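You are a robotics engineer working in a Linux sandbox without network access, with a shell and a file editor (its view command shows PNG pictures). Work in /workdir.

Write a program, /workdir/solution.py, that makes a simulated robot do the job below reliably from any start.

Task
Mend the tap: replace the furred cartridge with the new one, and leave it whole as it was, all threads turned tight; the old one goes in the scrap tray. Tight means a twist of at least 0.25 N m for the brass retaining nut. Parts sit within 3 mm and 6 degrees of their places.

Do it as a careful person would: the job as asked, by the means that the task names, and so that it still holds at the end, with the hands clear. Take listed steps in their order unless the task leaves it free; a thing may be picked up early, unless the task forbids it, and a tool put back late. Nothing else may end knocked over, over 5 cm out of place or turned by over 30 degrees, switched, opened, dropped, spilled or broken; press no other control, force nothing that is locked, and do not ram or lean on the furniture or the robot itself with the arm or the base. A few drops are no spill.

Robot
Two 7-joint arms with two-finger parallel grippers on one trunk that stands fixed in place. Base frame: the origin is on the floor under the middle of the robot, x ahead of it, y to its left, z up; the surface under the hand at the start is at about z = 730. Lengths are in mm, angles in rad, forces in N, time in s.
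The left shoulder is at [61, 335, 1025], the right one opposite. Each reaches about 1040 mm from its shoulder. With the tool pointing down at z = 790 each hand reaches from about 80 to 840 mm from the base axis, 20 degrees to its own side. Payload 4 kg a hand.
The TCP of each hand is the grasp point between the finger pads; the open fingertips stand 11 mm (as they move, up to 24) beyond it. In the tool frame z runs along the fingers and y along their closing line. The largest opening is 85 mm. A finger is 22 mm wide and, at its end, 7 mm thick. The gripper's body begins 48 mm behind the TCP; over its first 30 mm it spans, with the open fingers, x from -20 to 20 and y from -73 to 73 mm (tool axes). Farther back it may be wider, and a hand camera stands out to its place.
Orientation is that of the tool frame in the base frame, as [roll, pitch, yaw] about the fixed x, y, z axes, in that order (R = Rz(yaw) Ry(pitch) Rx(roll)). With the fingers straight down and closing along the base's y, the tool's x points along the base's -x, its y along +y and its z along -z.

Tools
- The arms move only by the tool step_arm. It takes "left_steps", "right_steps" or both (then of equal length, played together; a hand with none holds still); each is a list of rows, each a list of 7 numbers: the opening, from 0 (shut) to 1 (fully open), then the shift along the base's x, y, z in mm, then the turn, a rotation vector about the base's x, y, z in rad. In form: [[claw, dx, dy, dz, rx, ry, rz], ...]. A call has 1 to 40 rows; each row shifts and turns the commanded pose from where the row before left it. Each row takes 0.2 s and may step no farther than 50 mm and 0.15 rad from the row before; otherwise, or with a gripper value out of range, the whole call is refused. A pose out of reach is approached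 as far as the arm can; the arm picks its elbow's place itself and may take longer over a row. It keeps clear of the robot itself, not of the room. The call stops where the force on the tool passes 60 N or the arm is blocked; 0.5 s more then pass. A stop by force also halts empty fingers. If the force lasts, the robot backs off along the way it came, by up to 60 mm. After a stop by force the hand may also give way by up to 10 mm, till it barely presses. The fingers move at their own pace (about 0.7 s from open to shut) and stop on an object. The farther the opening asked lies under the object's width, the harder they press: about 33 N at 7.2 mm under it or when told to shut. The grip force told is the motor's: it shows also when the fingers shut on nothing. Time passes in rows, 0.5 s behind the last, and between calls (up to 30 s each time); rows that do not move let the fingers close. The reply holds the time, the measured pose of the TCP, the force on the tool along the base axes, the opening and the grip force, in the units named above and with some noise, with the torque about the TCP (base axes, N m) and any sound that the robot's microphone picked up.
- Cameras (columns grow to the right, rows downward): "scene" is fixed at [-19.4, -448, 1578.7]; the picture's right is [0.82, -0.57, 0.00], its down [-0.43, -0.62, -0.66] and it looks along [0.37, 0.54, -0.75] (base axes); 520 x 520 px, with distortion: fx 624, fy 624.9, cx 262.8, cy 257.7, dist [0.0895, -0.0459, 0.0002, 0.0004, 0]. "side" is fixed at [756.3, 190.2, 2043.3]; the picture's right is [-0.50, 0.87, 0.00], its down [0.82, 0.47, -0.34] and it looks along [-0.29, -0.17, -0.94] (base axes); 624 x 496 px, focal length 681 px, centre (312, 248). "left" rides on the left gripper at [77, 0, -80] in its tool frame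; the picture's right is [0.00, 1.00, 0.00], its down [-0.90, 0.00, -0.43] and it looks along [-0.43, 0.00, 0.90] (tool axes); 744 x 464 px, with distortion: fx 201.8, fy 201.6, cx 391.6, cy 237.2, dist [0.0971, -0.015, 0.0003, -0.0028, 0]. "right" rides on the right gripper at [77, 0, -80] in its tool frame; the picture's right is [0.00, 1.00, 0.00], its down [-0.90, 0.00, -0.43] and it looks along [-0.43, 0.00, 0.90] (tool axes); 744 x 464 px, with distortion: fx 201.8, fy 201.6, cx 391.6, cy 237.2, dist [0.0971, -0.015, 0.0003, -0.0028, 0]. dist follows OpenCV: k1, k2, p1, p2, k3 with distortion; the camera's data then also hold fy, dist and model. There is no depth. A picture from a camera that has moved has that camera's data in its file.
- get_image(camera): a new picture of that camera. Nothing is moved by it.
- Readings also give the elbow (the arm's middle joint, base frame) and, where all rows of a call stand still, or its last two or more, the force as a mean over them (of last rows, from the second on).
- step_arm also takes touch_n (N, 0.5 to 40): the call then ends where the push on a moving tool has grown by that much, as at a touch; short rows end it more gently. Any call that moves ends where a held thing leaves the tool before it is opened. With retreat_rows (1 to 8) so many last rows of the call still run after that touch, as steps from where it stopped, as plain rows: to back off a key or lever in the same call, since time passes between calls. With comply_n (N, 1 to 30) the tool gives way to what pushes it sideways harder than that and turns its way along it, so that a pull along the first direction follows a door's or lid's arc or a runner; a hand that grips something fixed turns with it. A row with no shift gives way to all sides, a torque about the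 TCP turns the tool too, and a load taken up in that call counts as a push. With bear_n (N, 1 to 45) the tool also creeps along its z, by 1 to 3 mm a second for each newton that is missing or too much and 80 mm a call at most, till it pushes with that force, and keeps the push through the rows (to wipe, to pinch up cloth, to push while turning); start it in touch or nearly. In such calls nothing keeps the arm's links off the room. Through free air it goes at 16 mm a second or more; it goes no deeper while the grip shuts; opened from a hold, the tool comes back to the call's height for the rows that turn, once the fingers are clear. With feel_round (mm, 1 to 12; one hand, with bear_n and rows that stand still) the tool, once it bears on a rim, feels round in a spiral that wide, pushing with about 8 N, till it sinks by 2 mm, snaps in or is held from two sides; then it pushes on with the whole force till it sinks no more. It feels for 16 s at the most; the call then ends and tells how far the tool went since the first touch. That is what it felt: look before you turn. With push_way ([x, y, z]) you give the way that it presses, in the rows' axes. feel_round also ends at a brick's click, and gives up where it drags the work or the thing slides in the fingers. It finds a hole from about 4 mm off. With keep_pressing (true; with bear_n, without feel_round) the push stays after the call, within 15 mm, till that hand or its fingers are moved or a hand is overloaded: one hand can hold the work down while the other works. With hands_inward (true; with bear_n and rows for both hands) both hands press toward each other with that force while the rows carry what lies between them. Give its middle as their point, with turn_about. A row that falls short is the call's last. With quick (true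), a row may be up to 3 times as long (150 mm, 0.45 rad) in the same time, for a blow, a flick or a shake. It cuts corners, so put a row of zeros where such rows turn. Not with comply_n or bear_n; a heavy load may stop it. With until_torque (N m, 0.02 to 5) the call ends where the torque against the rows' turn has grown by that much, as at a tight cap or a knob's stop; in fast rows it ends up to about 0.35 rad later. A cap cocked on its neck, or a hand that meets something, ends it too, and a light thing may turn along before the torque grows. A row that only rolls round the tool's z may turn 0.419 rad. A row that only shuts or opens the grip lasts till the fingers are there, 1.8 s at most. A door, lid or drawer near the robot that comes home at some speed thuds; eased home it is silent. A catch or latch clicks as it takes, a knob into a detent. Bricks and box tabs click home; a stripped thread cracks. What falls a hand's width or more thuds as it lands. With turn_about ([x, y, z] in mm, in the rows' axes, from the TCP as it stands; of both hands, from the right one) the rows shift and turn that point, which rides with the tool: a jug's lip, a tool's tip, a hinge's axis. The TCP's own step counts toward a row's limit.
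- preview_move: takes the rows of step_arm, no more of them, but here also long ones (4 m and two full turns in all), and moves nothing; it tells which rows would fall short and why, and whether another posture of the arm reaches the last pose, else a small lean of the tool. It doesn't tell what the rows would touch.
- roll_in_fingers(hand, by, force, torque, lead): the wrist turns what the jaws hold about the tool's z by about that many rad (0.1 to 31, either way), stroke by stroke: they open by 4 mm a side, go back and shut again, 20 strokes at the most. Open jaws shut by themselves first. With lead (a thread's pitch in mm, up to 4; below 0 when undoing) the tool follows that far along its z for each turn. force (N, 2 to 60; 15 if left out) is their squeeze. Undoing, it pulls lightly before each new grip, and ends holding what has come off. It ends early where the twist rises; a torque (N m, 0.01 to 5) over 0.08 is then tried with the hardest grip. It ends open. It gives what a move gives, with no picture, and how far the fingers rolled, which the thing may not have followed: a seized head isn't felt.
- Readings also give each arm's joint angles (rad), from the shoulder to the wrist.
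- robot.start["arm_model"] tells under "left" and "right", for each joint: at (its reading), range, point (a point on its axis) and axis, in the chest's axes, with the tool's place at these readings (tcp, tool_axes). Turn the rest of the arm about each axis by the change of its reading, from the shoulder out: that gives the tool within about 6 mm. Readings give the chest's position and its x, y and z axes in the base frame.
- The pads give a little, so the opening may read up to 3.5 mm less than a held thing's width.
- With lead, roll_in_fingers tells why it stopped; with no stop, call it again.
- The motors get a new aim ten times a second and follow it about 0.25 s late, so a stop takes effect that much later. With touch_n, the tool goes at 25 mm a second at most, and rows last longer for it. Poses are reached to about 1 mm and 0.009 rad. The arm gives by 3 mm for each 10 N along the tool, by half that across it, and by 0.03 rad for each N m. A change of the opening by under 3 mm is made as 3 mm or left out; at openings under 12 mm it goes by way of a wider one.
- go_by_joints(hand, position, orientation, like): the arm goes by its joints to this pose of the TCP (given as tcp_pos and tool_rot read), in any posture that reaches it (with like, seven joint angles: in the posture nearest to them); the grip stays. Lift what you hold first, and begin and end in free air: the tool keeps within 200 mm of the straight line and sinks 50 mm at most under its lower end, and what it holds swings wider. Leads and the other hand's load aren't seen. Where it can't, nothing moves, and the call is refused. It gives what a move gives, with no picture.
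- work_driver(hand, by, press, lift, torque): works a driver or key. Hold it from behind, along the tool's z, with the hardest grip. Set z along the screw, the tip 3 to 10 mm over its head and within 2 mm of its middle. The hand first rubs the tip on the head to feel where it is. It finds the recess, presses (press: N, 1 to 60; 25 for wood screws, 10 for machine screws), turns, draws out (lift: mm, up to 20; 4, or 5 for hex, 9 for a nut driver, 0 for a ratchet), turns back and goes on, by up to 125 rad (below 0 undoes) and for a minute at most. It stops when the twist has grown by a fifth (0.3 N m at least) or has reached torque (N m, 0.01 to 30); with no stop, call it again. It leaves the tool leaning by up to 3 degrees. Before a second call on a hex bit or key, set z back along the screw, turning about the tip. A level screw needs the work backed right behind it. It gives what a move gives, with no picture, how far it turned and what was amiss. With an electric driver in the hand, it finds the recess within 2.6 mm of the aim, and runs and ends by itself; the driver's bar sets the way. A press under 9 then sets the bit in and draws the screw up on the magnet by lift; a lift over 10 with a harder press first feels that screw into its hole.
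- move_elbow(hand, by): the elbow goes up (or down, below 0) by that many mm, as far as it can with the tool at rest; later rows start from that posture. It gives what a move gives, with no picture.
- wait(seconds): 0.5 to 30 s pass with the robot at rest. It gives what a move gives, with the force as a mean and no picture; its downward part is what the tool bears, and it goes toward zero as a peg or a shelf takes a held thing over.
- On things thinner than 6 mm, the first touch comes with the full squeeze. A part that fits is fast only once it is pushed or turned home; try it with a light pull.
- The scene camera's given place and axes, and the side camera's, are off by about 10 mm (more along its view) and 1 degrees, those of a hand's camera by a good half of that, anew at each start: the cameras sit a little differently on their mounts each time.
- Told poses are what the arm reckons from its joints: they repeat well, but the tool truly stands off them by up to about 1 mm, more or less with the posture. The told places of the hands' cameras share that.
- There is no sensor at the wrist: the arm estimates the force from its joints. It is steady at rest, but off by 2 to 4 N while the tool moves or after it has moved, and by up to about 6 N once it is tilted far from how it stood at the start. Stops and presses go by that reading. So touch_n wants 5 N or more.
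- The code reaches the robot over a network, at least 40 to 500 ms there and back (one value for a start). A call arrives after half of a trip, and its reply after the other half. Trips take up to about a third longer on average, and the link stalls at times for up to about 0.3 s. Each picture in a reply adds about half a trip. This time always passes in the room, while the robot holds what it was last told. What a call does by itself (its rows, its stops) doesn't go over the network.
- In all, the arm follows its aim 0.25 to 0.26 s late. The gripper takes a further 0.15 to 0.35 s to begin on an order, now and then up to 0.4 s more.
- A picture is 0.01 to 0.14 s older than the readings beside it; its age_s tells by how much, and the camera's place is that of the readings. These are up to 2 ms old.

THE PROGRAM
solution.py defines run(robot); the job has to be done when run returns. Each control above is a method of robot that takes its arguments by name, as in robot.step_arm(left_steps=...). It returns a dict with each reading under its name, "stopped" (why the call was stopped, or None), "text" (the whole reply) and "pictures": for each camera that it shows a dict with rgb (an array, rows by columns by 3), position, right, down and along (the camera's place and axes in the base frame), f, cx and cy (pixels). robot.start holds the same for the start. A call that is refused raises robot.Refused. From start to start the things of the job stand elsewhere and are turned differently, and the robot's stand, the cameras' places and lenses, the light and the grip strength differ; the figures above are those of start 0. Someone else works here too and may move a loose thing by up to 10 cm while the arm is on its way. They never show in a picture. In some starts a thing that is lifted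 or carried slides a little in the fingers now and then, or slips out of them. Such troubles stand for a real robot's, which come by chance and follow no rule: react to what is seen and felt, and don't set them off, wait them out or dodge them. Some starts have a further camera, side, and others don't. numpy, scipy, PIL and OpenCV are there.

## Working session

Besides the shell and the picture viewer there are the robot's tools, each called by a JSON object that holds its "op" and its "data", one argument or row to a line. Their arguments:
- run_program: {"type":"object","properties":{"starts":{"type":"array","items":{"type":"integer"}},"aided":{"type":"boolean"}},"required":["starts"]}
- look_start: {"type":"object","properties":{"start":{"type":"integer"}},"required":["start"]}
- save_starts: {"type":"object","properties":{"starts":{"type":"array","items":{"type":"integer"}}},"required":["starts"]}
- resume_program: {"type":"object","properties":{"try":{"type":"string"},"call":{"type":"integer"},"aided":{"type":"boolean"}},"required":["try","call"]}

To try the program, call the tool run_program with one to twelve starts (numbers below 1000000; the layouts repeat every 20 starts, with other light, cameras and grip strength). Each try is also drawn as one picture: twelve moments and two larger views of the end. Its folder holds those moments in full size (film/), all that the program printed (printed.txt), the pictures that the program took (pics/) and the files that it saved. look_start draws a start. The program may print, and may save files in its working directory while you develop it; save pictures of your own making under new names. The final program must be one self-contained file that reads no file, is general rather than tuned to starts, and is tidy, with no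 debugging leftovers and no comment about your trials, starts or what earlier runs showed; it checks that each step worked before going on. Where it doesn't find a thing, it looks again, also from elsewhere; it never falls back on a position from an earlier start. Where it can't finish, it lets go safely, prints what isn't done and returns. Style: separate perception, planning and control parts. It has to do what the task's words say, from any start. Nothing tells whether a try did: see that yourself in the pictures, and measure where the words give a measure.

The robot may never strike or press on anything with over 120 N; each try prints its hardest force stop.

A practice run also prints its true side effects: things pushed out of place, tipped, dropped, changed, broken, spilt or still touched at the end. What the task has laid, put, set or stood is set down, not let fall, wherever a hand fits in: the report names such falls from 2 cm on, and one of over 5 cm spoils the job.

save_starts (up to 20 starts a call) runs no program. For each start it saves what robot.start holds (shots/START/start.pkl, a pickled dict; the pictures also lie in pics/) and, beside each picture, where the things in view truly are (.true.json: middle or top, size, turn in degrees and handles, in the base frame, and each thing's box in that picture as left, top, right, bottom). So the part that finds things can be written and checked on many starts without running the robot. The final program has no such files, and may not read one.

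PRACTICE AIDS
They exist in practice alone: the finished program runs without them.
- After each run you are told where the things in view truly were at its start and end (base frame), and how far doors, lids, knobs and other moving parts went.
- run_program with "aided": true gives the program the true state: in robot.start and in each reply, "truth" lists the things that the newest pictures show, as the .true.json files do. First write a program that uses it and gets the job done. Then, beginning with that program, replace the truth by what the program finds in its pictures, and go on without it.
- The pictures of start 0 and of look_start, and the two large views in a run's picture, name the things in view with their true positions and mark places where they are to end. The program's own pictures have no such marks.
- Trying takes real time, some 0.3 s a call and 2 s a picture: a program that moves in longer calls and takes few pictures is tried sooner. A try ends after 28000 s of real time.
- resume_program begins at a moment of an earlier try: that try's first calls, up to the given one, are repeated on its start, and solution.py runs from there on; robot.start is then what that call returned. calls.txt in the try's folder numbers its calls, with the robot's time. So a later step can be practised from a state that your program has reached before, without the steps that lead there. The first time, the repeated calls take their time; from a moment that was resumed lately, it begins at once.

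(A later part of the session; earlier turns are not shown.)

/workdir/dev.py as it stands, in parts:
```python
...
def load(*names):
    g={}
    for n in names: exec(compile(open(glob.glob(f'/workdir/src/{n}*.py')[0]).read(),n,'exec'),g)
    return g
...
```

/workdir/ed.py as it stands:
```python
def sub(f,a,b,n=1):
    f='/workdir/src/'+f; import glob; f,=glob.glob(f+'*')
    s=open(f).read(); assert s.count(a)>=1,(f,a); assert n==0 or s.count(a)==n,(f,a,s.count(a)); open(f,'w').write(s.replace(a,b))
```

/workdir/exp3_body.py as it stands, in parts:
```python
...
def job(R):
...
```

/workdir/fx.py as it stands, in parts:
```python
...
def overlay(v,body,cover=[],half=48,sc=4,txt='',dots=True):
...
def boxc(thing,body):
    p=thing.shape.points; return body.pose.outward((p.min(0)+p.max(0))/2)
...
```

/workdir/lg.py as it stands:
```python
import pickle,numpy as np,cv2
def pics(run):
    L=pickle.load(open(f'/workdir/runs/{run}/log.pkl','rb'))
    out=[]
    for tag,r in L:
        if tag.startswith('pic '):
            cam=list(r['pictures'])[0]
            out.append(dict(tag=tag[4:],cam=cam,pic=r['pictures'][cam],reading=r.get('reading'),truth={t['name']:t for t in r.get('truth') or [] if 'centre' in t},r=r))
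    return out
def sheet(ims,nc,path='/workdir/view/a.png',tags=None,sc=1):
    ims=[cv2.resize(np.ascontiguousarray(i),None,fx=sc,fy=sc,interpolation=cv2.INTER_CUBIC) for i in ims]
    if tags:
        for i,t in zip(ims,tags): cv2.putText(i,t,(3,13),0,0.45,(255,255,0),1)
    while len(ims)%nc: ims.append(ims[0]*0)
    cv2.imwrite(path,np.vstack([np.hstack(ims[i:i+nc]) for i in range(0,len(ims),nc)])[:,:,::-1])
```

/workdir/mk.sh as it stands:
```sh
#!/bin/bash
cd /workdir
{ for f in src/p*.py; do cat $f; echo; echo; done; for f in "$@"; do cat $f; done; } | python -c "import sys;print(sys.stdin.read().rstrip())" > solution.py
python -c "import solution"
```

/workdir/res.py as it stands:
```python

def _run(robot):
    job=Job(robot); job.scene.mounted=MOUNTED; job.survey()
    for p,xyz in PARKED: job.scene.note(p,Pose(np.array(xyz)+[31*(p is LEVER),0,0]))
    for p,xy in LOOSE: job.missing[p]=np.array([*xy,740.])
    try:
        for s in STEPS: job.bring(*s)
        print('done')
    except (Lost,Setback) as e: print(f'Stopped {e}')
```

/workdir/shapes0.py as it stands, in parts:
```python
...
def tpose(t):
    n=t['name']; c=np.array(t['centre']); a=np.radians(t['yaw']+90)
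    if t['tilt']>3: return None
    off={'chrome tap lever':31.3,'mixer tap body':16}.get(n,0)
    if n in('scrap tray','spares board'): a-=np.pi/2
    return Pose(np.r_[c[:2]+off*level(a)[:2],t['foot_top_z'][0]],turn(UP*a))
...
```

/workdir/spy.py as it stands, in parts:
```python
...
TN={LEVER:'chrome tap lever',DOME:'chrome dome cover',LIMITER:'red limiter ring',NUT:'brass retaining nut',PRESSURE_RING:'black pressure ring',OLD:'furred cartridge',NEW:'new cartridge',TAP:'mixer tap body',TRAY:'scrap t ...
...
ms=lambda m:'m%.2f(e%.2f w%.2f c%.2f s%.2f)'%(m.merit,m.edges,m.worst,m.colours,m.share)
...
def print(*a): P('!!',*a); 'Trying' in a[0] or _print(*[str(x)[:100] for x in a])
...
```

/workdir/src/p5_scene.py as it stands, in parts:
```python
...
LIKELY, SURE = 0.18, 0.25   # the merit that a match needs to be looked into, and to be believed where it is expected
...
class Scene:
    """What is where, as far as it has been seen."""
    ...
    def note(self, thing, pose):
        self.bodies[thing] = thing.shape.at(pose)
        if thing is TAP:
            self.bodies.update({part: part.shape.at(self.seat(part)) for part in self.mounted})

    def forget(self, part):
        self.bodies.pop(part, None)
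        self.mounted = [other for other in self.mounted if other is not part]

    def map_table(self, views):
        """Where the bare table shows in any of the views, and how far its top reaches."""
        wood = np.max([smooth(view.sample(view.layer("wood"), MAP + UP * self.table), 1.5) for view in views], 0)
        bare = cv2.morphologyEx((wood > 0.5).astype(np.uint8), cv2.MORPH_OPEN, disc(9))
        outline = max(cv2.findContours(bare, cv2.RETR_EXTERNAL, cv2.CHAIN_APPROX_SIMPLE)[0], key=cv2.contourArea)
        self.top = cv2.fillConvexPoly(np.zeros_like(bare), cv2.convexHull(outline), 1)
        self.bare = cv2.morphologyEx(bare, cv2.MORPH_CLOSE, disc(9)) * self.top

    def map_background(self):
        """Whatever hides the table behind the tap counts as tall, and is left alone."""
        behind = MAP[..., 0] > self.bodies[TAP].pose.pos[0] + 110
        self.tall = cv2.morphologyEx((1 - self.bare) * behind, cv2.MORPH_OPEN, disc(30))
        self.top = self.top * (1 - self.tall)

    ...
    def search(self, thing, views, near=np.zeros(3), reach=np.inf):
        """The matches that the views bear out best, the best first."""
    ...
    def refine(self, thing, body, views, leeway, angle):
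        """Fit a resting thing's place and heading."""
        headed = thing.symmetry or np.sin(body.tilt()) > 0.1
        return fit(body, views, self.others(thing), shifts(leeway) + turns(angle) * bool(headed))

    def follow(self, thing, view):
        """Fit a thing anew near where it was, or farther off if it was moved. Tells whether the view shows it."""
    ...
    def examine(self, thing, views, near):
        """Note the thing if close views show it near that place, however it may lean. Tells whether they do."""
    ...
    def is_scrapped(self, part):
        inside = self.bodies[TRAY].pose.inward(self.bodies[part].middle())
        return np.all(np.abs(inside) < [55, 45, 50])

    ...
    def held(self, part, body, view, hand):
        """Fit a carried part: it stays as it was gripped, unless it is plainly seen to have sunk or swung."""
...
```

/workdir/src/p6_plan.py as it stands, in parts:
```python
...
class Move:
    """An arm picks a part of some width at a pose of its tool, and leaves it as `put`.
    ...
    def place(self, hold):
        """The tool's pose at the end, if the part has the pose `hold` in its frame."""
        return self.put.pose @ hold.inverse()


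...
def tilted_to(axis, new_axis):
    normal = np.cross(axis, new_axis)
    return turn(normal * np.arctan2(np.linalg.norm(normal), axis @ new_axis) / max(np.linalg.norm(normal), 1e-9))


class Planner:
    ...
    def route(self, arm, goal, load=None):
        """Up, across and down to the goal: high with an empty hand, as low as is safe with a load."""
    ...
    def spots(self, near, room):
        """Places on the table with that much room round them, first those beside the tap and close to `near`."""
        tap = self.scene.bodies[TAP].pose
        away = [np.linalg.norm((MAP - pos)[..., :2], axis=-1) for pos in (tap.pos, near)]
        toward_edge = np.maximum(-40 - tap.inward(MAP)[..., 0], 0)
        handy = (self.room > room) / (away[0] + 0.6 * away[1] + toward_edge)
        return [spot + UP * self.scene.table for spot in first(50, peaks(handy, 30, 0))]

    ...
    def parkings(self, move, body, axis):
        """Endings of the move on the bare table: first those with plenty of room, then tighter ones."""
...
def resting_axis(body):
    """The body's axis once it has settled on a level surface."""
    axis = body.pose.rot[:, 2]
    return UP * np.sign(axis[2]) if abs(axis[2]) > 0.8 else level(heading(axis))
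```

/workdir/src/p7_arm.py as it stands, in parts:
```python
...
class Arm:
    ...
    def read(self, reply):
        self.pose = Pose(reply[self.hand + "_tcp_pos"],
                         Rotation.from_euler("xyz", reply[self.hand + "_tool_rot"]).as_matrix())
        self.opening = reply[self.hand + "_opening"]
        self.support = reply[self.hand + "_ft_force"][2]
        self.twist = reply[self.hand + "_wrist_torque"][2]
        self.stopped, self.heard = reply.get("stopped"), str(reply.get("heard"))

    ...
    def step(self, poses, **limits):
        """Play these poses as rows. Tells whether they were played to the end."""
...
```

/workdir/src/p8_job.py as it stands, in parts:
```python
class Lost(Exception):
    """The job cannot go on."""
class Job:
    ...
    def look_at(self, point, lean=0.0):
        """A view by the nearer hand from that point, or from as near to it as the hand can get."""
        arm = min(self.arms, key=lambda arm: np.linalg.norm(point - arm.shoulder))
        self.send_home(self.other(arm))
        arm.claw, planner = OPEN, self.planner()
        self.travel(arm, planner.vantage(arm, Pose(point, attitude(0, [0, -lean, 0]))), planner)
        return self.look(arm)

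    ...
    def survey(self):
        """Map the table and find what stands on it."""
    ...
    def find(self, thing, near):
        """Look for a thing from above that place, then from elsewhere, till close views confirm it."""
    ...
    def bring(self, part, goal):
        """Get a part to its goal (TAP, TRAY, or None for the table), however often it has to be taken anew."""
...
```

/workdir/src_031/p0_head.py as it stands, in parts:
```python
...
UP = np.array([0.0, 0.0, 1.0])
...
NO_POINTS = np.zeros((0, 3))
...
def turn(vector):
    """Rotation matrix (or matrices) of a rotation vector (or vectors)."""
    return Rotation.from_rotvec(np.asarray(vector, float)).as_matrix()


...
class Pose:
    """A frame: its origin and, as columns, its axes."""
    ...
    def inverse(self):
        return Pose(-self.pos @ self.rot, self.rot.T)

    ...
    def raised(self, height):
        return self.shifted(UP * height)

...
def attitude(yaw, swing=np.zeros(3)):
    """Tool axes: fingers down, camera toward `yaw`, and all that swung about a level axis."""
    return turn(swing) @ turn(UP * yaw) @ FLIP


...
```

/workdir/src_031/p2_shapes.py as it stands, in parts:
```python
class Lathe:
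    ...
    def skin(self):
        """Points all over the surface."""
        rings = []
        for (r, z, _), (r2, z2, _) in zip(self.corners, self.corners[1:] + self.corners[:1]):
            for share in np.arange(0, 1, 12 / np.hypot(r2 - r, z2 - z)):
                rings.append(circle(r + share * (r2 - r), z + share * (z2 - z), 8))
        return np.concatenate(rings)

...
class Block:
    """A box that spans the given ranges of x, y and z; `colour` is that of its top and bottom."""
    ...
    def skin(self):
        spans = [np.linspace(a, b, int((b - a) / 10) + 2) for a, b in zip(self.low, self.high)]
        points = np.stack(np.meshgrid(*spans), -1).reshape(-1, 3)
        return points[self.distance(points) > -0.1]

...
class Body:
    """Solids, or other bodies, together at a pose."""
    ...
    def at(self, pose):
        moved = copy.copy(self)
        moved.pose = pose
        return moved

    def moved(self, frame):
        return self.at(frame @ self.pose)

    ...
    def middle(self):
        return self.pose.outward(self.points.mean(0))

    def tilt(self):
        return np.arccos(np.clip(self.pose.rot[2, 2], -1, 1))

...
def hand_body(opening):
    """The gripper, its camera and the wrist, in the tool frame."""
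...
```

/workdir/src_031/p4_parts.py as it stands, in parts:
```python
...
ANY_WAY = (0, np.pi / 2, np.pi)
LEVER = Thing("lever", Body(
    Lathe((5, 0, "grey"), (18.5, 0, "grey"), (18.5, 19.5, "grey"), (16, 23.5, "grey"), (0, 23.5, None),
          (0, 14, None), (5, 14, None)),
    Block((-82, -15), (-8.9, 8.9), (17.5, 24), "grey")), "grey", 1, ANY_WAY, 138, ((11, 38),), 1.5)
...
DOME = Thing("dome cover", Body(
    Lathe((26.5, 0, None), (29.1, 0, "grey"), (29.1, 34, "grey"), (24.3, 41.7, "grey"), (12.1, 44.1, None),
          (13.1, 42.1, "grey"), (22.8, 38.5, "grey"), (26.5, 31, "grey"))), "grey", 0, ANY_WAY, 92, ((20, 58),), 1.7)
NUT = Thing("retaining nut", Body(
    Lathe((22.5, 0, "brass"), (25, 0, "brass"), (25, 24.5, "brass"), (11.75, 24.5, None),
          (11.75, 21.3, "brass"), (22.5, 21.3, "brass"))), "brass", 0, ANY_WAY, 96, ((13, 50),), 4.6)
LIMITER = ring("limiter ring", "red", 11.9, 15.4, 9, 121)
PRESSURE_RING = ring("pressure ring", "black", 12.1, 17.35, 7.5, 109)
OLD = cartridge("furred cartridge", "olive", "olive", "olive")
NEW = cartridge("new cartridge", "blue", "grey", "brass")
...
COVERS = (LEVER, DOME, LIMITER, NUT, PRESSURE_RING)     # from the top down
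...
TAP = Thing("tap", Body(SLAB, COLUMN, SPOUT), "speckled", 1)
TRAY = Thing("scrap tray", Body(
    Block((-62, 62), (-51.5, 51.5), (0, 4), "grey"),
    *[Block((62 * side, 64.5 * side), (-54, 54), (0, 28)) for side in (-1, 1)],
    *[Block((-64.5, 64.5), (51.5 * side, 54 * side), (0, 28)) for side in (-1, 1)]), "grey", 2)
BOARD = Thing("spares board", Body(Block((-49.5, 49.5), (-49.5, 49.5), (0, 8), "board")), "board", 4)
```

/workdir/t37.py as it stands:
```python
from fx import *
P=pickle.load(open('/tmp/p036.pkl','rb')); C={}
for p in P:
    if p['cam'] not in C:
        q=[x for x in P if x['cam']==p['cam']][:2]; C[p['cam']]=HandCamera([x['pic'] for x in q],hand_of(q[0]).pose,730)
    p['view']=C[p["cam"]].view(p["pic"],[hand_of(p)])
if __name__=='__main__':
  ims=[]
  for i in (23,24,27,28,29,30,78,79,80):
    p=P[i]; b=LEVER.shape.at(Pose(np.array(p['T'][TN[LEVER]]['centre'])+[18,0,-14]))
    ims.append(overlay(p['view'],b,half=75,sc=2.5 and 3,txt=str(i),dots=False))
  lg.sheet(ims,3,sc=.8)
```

View /workdir/view/a.png

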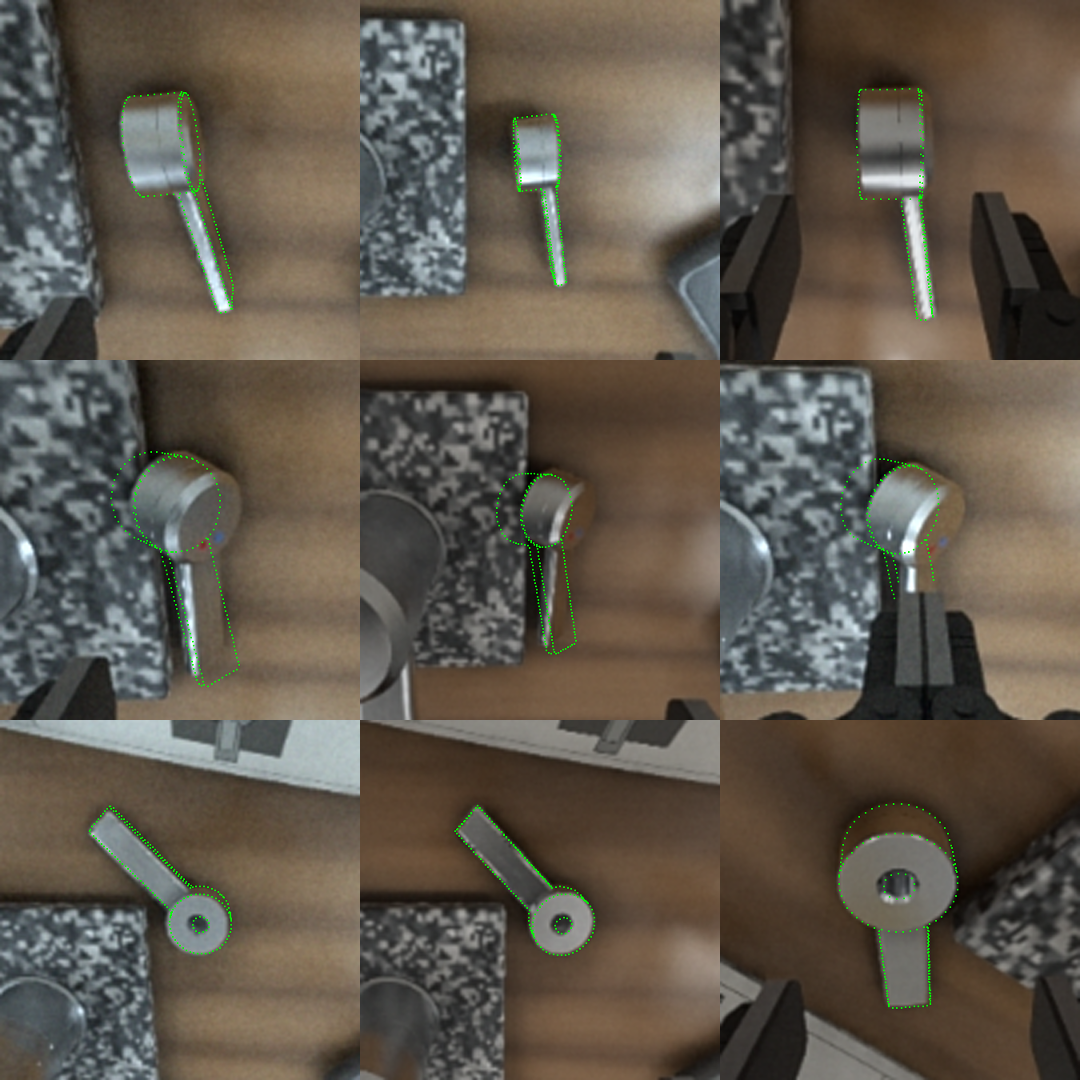

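```bash
cd /workdir && python - <<'E'
from ed import sub
sub('p4','''    tilts: tuple = (0.0,)       # the tilts of its axis at which it may come to rest''','''    tilts: tuple = (UPRIGHT,)   # roll and pitch at which it may come to rest''')
sub('p4','''@dataclass(eq=False)
class Thing:''','''UPRIGHT, LYING, UPSIDE_DOWN = (0, 0), (np.pi / 2, 0), (np.pi, 0)


@dataclass(eq=False)
class Thing:''')
sub('p4','''        for tilt in self.tilts:
            span = 2 * np.pi / self.symmetry if self.symmetry else 2 * np.pi if 0 < tilt < np.pi else 0.1
            yield from (turn(UP * yaw) @ turn([tilt, 0, 0]) for yaw in np.arange(0, span, np.pi / 6))
''','''        for tilt in self.tilts:
            span = 2 * np.pi / self.symmetry if self.symmetry else 2 * np.pi if tilt == LYING else 0.1
            yield from (Rotation.from_euler("xyz", [*tilt, yaw]).as_matrix() for yaw in np.arange(0, span, np.pi / 6))
''')
sub('p4','0, (0, np.pi / 2), seat','0, (UPRIGHT, LYING), seat')
sub('p4','0, (0, np.pi / 2), 72','0, (UPRIGHT, LYING), 72')
sub('p4','ANY_WAY = (0, np.pi / 2, np.pi)','ANY_WAY = (UPRIGHT, LYING, UPSIDE_DOWN)')
sub('p4','''    Block((-82, -15), (-8.9, 8.9), (17.5, 24), "grey")), "grey", 1, ANY_WAY, 138, ((11, 38),), 1.5)''',
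'''    Body(Block((-82, -15), (-9, 9), (-3, 3), "grey")).at(Pose(UP * 14.8, turn([0, 0.1, 0])))),
    "grey", 1, (UPRIGHT, (np.pi / 2, -0.12), (-np.pi / 2, -0.12), (np.pi, 0.03)), 138, ((11, 38),), 1.5)''')
sub('p6','''        body = load.moved(arm.pose)
        for move in self.parkings(Move(arm, arm.opening, arm.pose), body, resting_axis(body)):
            return self.route(arm, move.place(load.pose).raised(40), load)
        return self.route(arm, Pose(self.spots(body.middle(), 50)[0] + UP * 130, arm.aim.rot), load)
''','''        pose = arm.pose if arm.pose.rot[2, 2] < -0.55 else Pose(arm.pose.pos, attitude(0))
        body = load.moved(pose)
        for move in self.parkings(Move(arm, arm.opening, pose), body, resting_axis(body)):
            return self.route(arm, move.place(load.pose).raised(40), load)
        return self.route(arm, Pose(self.spots(body.middle(), 50)[0] + UP * 130, attitude(0)), load)
''')
sub('p6','"""A route to just above a free spot where the load can be set down as it is held."""','"""A route to just above a free spot where the load can be set down as it is held, the fingers downward."""')
E
cat > t39.py <<'E'
from t37 import *
import time
S=Scene(); S.map_table([p['view'] for p in P[:4]]); T=P[3]['T']
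for th in (TAP,TRAY,BOARD): S.note(th,tpose(T[TN[th]]))
S.forget(LEVER); S.map_background()
for idx in ((5,6),(23,24),(27,28),(78,79)):
    t=P[idx[0]]['T'][TN[LEVER]]; t0=time.time()
    S.forget(LEVER); r=S.examine(LEVER,[P[i]['view'] for i in idx],np.array(t['centre'])+[15,0,0])
    b=S.bodies.get(LEVER); print(idx,r,b and (np.round(boxc(LEVER,b)-t['centre'],1),round(np.degrees(b.tilt())),t['tilt']),round(time.time()-t0))
    if b:
      for i in (idx[1]+1,idx[1]+2):
        if 'find' in P[i]['tag']: break
        m=S.refine(LEVER,b,[P[i]['view']],6,.1); print('   ',P[i]['tag'][:16],ms(m),np.round(boxc(LEVER,m.body)-P[i]['T'][TN[LEVER]]['centre'],1))
E
OMP_NUM_THREADS=1 timeout 570 python t39.py
```

```text
(5, 6) True (array([ 0. , -0.3,  0.5]), 17, 16) 17
    advance/approach m0.64(e0.67 w0.49 c0.81 s0.91) [-0.1 -0.6  0.5]
(23, 24) False None 18
(27, 28) True (array([-0.9,  1.5, -1.1]), 90, 90) 14
    advance/approach m0.19(e0.55 w0.14 c0.70 s1.00) [-6.3 -0.8 -1.1]
    advance/take/loo m0.37(e0.49 w0.28 c0.71 s0.86) [-6.5 -0.6 -0.1]
(78, 79) True (array([0.1, 0.3, 5.9]), 172, 178) 16
    advance/approach m0.55(e0.55 w0.44 c0.52 s1.00) [-5.8 -6.4  5.9]
    advance/take/loo m0.28(e0.28 w0.32 c0.61 s1.00) [6.  4.8 5.9]
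```

```bash
cd /workdir && cat > t40.py <<'E'
from t37 import *
import time
S=Scene(); S.map_table([p['view'] for p in P[:4]]); T=P[3]['T']
for th in (TAP,TRAY,BOARD): S.note(th,tpose(T[TN[th]]))
S.forget(LEVER); S.map_background()
t=P[78]['T'][TN[LEVER]]; V=[P[i]['view'] for i in (78,79)]
R=S.search(LEVER,V,np.array(t['centre'])+[-15,-15,0],15)
for m in R[:4]: print(ms(m),np.round(boxc(LEVER,m.body)-t['centre'],1),round(np.degrees(m.body.tilt())))
b=R[0].body; ims=[overlay(v,b,half=60,sc=3) for v in V+[P[80]['view']]]
for v in V+[P[80]['view']]:
    m=S.refine(LEVER,b,[v],6,.1); print(ms(m),np.round(boxc(LEVER,m.body)-t['centre'],1), np.round(v.eye))
S.examine(LEVER,[P[i]['view'] for i in (27,28)],np.array([530,-39,746.])); b=S.bodies[LEVER]
ims+=[overlay(P[29]['view'],b,half=60,sc=3),overlay(P[29]['view'],S.refine(LEVER,b,[P[29]['view']],6,.1).body,half=60,sc=3),overlay(P[30]['view'],b,half=90,sc=2)]
lg.sheet(ims,3)
E
OMP_NUM_THREADS=1 timeout 570 python t40.py
```

```text
m0.70(e0.70 w0.68 c0.84 s1.00) [-1.   0.4  0.9] 178
m0.70(e0.70 w0.68 c0.84 s1.00) [-1.   0.4  0.9] 178
m0.70(e0.70 w0.68 c0.84 s1.00) [-1.1  0.2  0.9] 178
m0.70(e0.70 w0.68 c0.84 s1.00) [-1.1  0.2  0.9] 178
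m0.82(e0.83 w0.63 c0.81 s1.00) [-1.4  1.2  0.9] [ 684.  -50. 1047.]
m0.79(e0.79 w0.70 c0.85 s1.00) [ 0.2 -0.7  0.9] [ 677.   15. 1045.]
m0.69(e0.69 w0.63 c0.54 s1.00) [ 0.7 -0.8  0.9] [529. -97. 880.]
```

View /workdir/view/a.png

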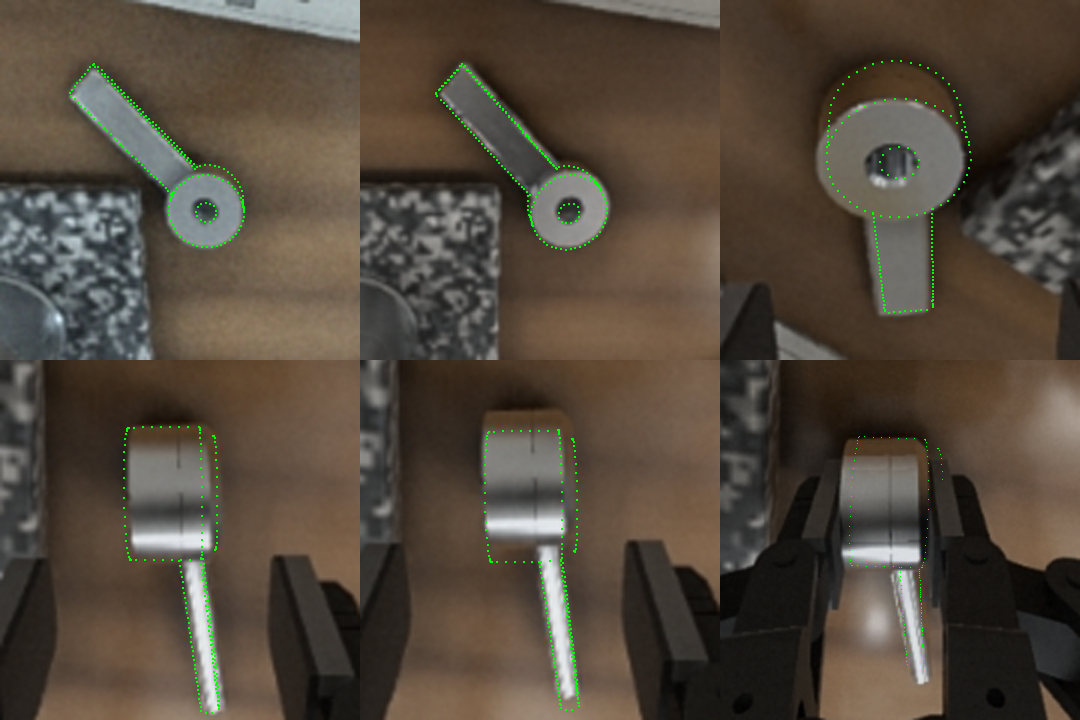

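```bash
cd /workdir && python - <<'E'
from ed import sub
sub('p5','key=lambda match: match.merit - 0.08 * (match not in resting)','key=lambda match: match.merit * (1 if match in resting else 0.8)')
sub('p8','np.linalg.norm(match.body.middle() - body.middle()) > 6:','np.linalg.norm(match.body.middle() - body.middle()) > 8:')
E
cat > cfg.py <<'E'

MOUNTED=[OLD,PRESSURE_RING,NUT,LIMITER,DOME]; LOOSE=[(LEVER,(525,-30))]; STEPS=[(LEVER,None),(LEVER,TAP)]
PARKED=[]
E
./mk.sh spy.py res.py cfg.py; sed -n 136,142p runs/036_start128/calls.txt; head -3 runs/036_start128/calls.txt; grep -n ' 61[56]\.' runs/036_start128/calls.txt
```

```text
136 612.9 s step_arm
137 615.1 s step_arm
138 616.4 s step_arm
139 619.5 s step_arm
140 619.8 s get_image
141 652.8 s step_arm
142 653.0 s get_image
1 8.2 s go_by_joints
2 15.8 s go_by_joints
3 16.8 s step_arm
137:137 615.1 s step_arm
138:138 616.4 s step_arm
```

{"op": "resume_program", "data": {
  "try": "036_start128",
  "call": 139,
  "aided": true
}}

```text
start 128: the program ran to its end; ended at 834 s after 87 calls; force stops 0; side effects: none; picture: runs/037_start128/film.png
truly, at the start (base frame, mm): new cartridge middle [576.0, 320.0, 769.0], turned -19.0 degrees; chrome dome cover middle [531.0, 80.0, 845.0], turned -90.0 degrees; chrome tap lever middle [500.0, 80.0, 881.0], turned -90.0 degrees; scrap tray top [465.0, -201.0, 734.0], turned -54.0 degrees; spares board middle [455.0, 322.0, 734.0], turned -63.0 degrees; mixer tap body middle [515.0, 80.0, 783.0], turned -90.0 degrees; scrap tray middle [465.0, -201.0, 744.0], turned -54.0 degrees
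truly, at the end (base frame, mm): new cartridge middle [576.0, 320.0, 769.0], turned -19.0 degrees; red limiter ring middle [531.0, 80.0, 855.0], turned -90.0 degrees; chrome dome cover middle [531.0, 80.0, 845.0], turned -90.0 degrees; chrome tap lever middle [500.0, 80.0, 881.0], turned -89.0 degrees; furred cartridge middle [531.0, 80.0, 841.0], turned -90.0 degrees; scrap tray top [465.0, -201.0, 734.0], turned -54.0 degrees; mixer tap body middle [515.0, 80.0, 783.0], turned -90.0 degrees; mixer tap leaflet middle [792.0, 38.0, 863.0], turned -99.0 degrees; spares board middle [455.0, 322.0, 734.0], turned -63.0 degrees; scrap tray middle [465.0, -201.0, 744.0], turned -54.0 degrees
done
```

```bash
cd /workdir && grep -E '^(\* (plan|exam|held|grip|follow|seat)|!!)|drag |hand_over' runs/037_start128/out.txt | cut -c1-165 | head -70
```

```text
* examine lever True m0.48(e0.60 w0.37 c0.46 s1.00) err [-1.1  1.1 -1.1] tilt 90/90
* plan lever left [543. -33. 764.] [ 0.11 -0.   -0.  ] -> [ 450.    0. 1030.] 90 True  handover 0.3s
* follow lever True m0.60(e0.64 w0.46 c0.67 s1.00) err [-0.2  0.2 -1.1] tilt 90/90 0s
* plan lever left [544. -34. 764.] [ 0.1 -0.  -0. ] -> [ 450.    0. 1030.] 90 True  handover 0.2s
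* gripped lever True m0.38(e0.49 w0.29 c0.70 s0.83) err [-5.9 -0.4 -0.1] tilt 90/90 moved [-5.8  0.   0. ]
  #33 t753 advance/hand_over l [457.2, -11.3, 1044.9] F [1.7, 0.3, 0.2] Tz -0.04 op 22.8   
  #34 pic9 advance/hand_over/look/picture
* held lever m0.11(e0.53 w0.08 c0.89 s0.84) -> m0.42(e0.53 w0.32 c0.88 s0.89) moved [ 0.   0.  -4.1] 0.0deg err [-6.4 -0.3 -3.5] tilt 90/90
  #35 t754 advance/hand_over l [457.9, -11.0, 1048.4] F [0.6, 1.5, 1.2] Tz -0.07 op 22.8   
  #36 t757 advance/hand_over r [408.1, -122.4, 1030.2] F [2.6, -0.6, -0.7] Tz 0.36 op 38.0   
  #37 t762 advance/hand_over r [408.6, -31.8, 1029.9] F [1.2, -1.6, -0.1] Tz 0.2 op 38.0   
  #38 t763 advance/hand_over r [409.0, -32.3, 1031.6] F [1.5, -1.6, 4.2] Tz 0.18 op 20.1   
  #39 t765 advance/hand_over l [457.8, -10.9, 1046.4] F [-1.1, 1.7, 2.0] Tz 0.05 op 43.6   
  #40 t767 advance/hand_over l [468.3, -11.5, 1137.6] F [0.0, 1.5, 2.3] Tz -0.04 op 43.6   
  #41 t772 advance/hand_over/send_home/travel l [480.3, 335.0, 1081.2] F [0.4, 0.2, 3.3] Tz -0.02 op 43.6   
  #42 t773 advance/hand_over/send_home l [480.5, 334.9, 1079.7] F [0.0, -0.4, 2.9] Tz 0.0 op 43.6   
  #43 t777 advance/hand_over r [407.8, -32.9, 1029.8] F [0.1, 0.9, 0.8] Tz -0.11 op 20.1   
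  #44 pic10 advance/hand_over/look/picture
* held lever m0.38(e0.38 w0.32 c0.80 s1.00) -> m0.38(e0.38 w0.32 c0.80 s1.00) moved [ 0.   0.  -0.1] 0.0deg err [-1.9  0.  -2.2] tilt 0/2
* follow lever True m0.66(e0.66 w0.51 c0.74 s1.00) err [-0.8 -0.1 -0. ] tilt 0/0 0s
* plan lever right [546. -60. 755.] [-0.  0. -0.] -> [530.  79. 868.] 0 True   0.1s
* follow lever True m0.72(e0.73 w0.55 c0.64 s1.00) err [-0.4  0.5 -0. ] tilt 0/0 0s
* plan lever right [546. -60. 755.] [-0.  0. -0.] -> [530.  79. 868.] 0 True   0.1s
* gripped lever True m0.75(e0.75 w0.72 c0.55 s0.83) err [-0.4  0.4 -0. ] tilt 0/0 moved [-0.1  0.1  0. ]
* held lever m0.58(e0.58 w0.65 c0.64 s0.84) -> m0.58(e0.58 w0.65 c0.64 s0.84) moved [0.  0.  0.1] 0.0deg err [-0.3  0.2 -0. ] tilt 0/0
* follow tap True m0.48(e0.48 w0.49 c0.76 s2.26) err [-1.   0.  -0.5] tilt 0/0 0s
* follow tap True m0.44(e0.44 w0.39 c0.87 s2.20) err [-1.   0.1 -0.5] tilt 0/0 0s
* seated lever True m0.50(e0.50 w0.43 c0.92 s0.71) [-0.   0.4 -0.8] [868.0, 894.0]
!! done
```

```bash
cd /workdir && ./mk.sh && awk 'length>120{print FILENAME": "FNR": "length": "$0}' src/*.py; python -m pyflakes solution.py; python -m pycodestyle --max-line-length=120 solution.py 2>&1 | head; cat dev.py | head -20
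```

```text
src/p5_scene.py: 187: 121:             if match.merit > LIKELY and all(np.linalg.norm(match.body.middle() - body.middle()) > 30 for body in bodies):
src/p6_plan.py: 54: 122:         points = np.concatenate([hand_body(arm.opening if load else arm.claw).skin(), load.skin() if load else NO_POINTS])
src/p6_plan.py: 146: 121:             rot = seat.rot if self.part.symmetry else tilted_to(attitude(0) @ hold.rot @ UP, UP) @ attitude(0) @ hold.rot
python3.13: No module named pycodestyle
import glob,pickle,numpy as np,cv2,time,os
import lg
def load(*names):
    g={}
    for n in names: exec(compile(open(glob.glob(f'/workdir/src/{n}*.py')[0]).read(),n,'exec'),g)
    return g
def axis(T):
    t=T['mixer tap body']; a=np.radians(t['yaw']+90); return np.array(t['centre'][:2])+16*np.array([np.cos(a),np.sin(a)])
python3.13: No module named pyflakes
```

```bash
cd /workdir && ls runs | tr '\n' ' ' | sed 's/_start/:/g' | tail -c 900; cat > t41.py <<'E'
import pickle,glob,numpy as np,sys,re
for f in sorted(glob.glob('runs/0[12][0-9]_*/log.pkl')+glob.glob('runs/031_*/log.pkl')):
    if f[5:8]<'015' or f[5:8] in('026','027','028','029'): continue
    try: L=pickle.load(open(f,'rb'))
    except Exception: continue
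    last={}; out=[]; near={}
    for i,(tag,r) in enumerate(L):
        for h in('left','right'):
            if h+'_tcp_pos' in r and r.get(h+'_grasp_force',0)>5 and r[h+'_opening']>5:
                for n,(c,j) in last.items():
                    if np.linalg.norm(np.array(r[h+'_tcp_pos'])-c)<60: near[n]=i
        for t in r.get('truth') or []:
            if 'centre' not in t: continue
            n=t['name']; c=np.array(t['centre'])
            if n in last and np.linalg.norm(c-last[n][0])>12 and abs(c[2]-last[n][0][2])<1.5 and near.get(n,-99)<last[n][1]-1 and last[n][0][2]<790:
                out.append('%s %.0fmm #%d-%d %s'%(n.split()[-2][:5]+n.split()[-1][:4],np.linalg.norm(c-last[n][0]),last[n][1],i,re.sub('pic |advance/|/look/picture','',tag)[:22]))
            last[n]=(c,i)
    if out: print(f[5:17],'; '.join(out),flush=True)
    del L
E
timeout 570 python t41.py
```

```text
002:0 003:0 004:0 005:0 006:0 007:0 008:0 009:0 010:0 011:0 012:0 013:0 014:7 015:7 016:11 016:19 016:2 016:6 016:8 017:2 018:2 019:20 019:21 019:23 019:24 019:25 019:29 019:30 019:32 019:33 019:35 019:36 019:37 020:24 020:26 020:32 020:37 020:43 020:47 020:50 020:56 021:20 021:29 022:60 022:61 022:62 022:63 022:64 022:65 023:66 023:67 023:68 023:69 023:81 023:83 023:84 023:85 024:110 024:111 024:112 024:113 024:114 024:115 025:116 025:117 025:118 025:119 025:120 025:121 025:122 025:123 026:123 027:120 028:116 029:122 030:122 031:124 031:125 031:126 031:127 031:128 031:129 031:130 031:131 032:128 033:124 034:125 035:130 036:128 037:128 Traceback (most recent call last):
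  File "/workdir/t41.py", line 7, in <module>
    for i,(tag,r) in enumerate(L):
          ^^^^^^^
ValueError: too many values to unpack (expected 2)
```

```bash
cd /workdir && sed -i "s/f\[5:8\]<'015'/f[5:8]<'019'/" t41.py && timeout 570 python t41.py
```

```text
019_start24/ tapbody 154mm #54-55 take chrome tap lever
019_start32/ tapbody 153mm #54-55 take chrome tap lever; tapleve 12mm #300-301 fetch chrome tap lever
019_start37/ tapbody 149mm #54-55 take chrome tap lever
020_start24/ furrecart 121mm #138-139 ontap furred cartridge
020_start32/ newcart 22mm #54-55 lean lifted chrome tap; domecove 27mm #74-75 dropped chrome dome co; domecove 171mm #75-76 dropped chrome dome co
020_start43/ domecove 44mm #69-70 dropped chrome dome co
020_start47/ limitring 14mm #74-75 ontap red limiter ring
020_start50/ scraptray 46mm #49-50 lean lifted chrome tap; domecove 290mm #66-67 lean lifted chrome dom; domecove 32mm #67-68 dropped chrome dome co; domecove 212mm #68-69 dropped chrome dome co; domecove 16mm #70-71 ontap red limiter ring; furrecart 40mm #129-130 ontap furred cartridge
020_start56/ scraptray 29mm #48-49 lean lifted chrome tap
023_start67/ pressring 70mm #228-229 approach
023_start68/ pressring 46mm #223-224 approach/travel; pressring 20mm #224-225 approach
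023_start69/ tapleve 66mm #376-377 approach; tapleve 23mm #377-378 approach/travel
023_start81/ limitring 97mm #328-329 take
023_start83/ pressring 58mm #229-230 approach/travel
023_start84/ tapleve 86mm #421-422 take
024_start110 domecove 65mm #235-236 find/look_at; domecove 15mm #236-237 find/look_at/send_home
025_start119 retainut 632mm #130-131 let_go; retainut 831mm #131-132 let_go; retainut 666mm #132-133 let_go; retainut 1595mm #133-134 let_go/send_home/trave; retainut 218mm #134-135 let_go/send_home
031_start126 domecove 62mm #81-82 approach/travel
```

```bash
cd /workdir && python - <<'E'
from ed import sub
import glob
def head(p,text):
    f,=glob.glob('/workdir/src/'+p+'*'); s=open(f).read(); open(f,'w').write(text+s)
def section(t): return '# '+'='*118+'\n# '+t+'\n# '+'='*118+'\n\n'
head('p0','''"""Mends a mixer tap: takes it apart, scraps the furred cartridge, fits the new one and puts it together again.

Perception fits models of the things to the pictures of the hand cameras. Planning chooses grips, places and routes
on a height map of the table. Control makes the moves, checks each by sight and feel, and takes a part anew if it was
moved or has slipped. Lengths are in mm, angles in rad, forces in N.
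"""
''')
sub('p0','''UP = np.array''',section('Geometry')+'''UP = np.array''')
head('p1',section('Perception: pictures'))
head('p2',section('Perception: solids and bodies'))
head('p3',section('Perception: fitting bodies to pictures'))
head('p4',section('Perception: the things of the job'))
head('p5',section('Perception: the scene'))
head('p6',section('Planning'))
head('p7',section('Control: one arm'))
head('p8',section('Control: the job'))
sub('p5','''            if match.merit > LIKELY and all(np.linalg.norm(match.body.middle() - body.middle()) > 30 for body in bodies):
''','''            apart = all(np.linalg.norm(match.body.middle() - body.middle()) > 30 for body in bodies)
            if match.merit > LIKELY and apart:
''')
sub('p6','''        points = np.concatenate([hand_body(arm.opening if load else arm.claw).skin(), load.skin() if load else NO_POINTS])
''','''        points = np.r_[hand_body(arm.opening).skin(), load.skin()] if load else hand_body(arm.claw).skin()
''')
sub('p6','''            hold = move.pick.inverse() @ body.pose
            seat = self.scene.seat(self.part)
            rot = seat.rot if self.part.symmetry else tilted_to(attitude(0) @ hold.rot @ UP, UP) @ attitude(0) @ hold.rot
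            ended''','''            hold, seat = move.pick.inverse() @ body.pose, self.scene.seat(self.part)
            as_held = attitude(0) @ hold.rot
            rot = seat.rot if self.part.symmetry else tilted_to(as_held[:, 2], UP) @ as_held
            ended''')
sub('p8','''        raise Lost(f"the {part.name} could not be brought to its place")
''','''        raise Lost(f"the {part.name} could not be brought to its place")

    def check_tray(self):
        """Look that the furred cartridge is still in the tray, and bring it back if not."""
        view = self.look_at(self.scene.bodies[TRAY].pose.pos + [-30, 0, 170])
        for thing in (TRAY, OLD):
            if not self.scene.follow(thing, view):
                self.find(thing, self.scene.bodies[thing].middle())
        if not self.scene.is_scrapped(OLD):
            self.bring(OLD, TRAY)
''')
sub('p8','''    steps = ([(part, None, "take off") for part in COVERS] + [(OLD, TRAY, "scrap")]
             + [(part, TAP, "fit") for part in (NEW, *reversed(COVERS))])
    try:
        job.survey()
        while steps:
            job.bring(*steps[0][:2])
            steps.pop(0)
        print("The tap is mended.")
    except (Lost, Setback, robot.Refused) as trouble:
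        print(f"Stopped: {trouble}. Not done: " + ", ".join(f"{verb} the {part.name}" for part, _, verb in steps))
''','''    steps = [("survey the table", job.survey),
             *[(f"take off the {part.name}", job.bring, part, None) for part in COVERS],
             (f"scrap the {OLD.name}", job.bring, OLD, TRAY),
             *[(f"fit the {part.name}", job.bring, part, TAP) for part in (NEW, *reversed(COVERS))],
             ("check the tray", job.check_tray)]
    try:
        while steps:
            _, action, *arguments = steps[0]
            action(*arguments)
            steps.pop(0)
        print("The tap is mended.")
    except (Lost, Setback, robot.Refused) as trouble:
        print(f"Stopped: {trouble}. Not done: {', '.join(step[0] for step in steps)}.")
''')
E
./mk.sh spy.py && awk 'length>120{print FILENAME": "FNR": "length": "$0}' src/*.py
```

```text
(no output)
```

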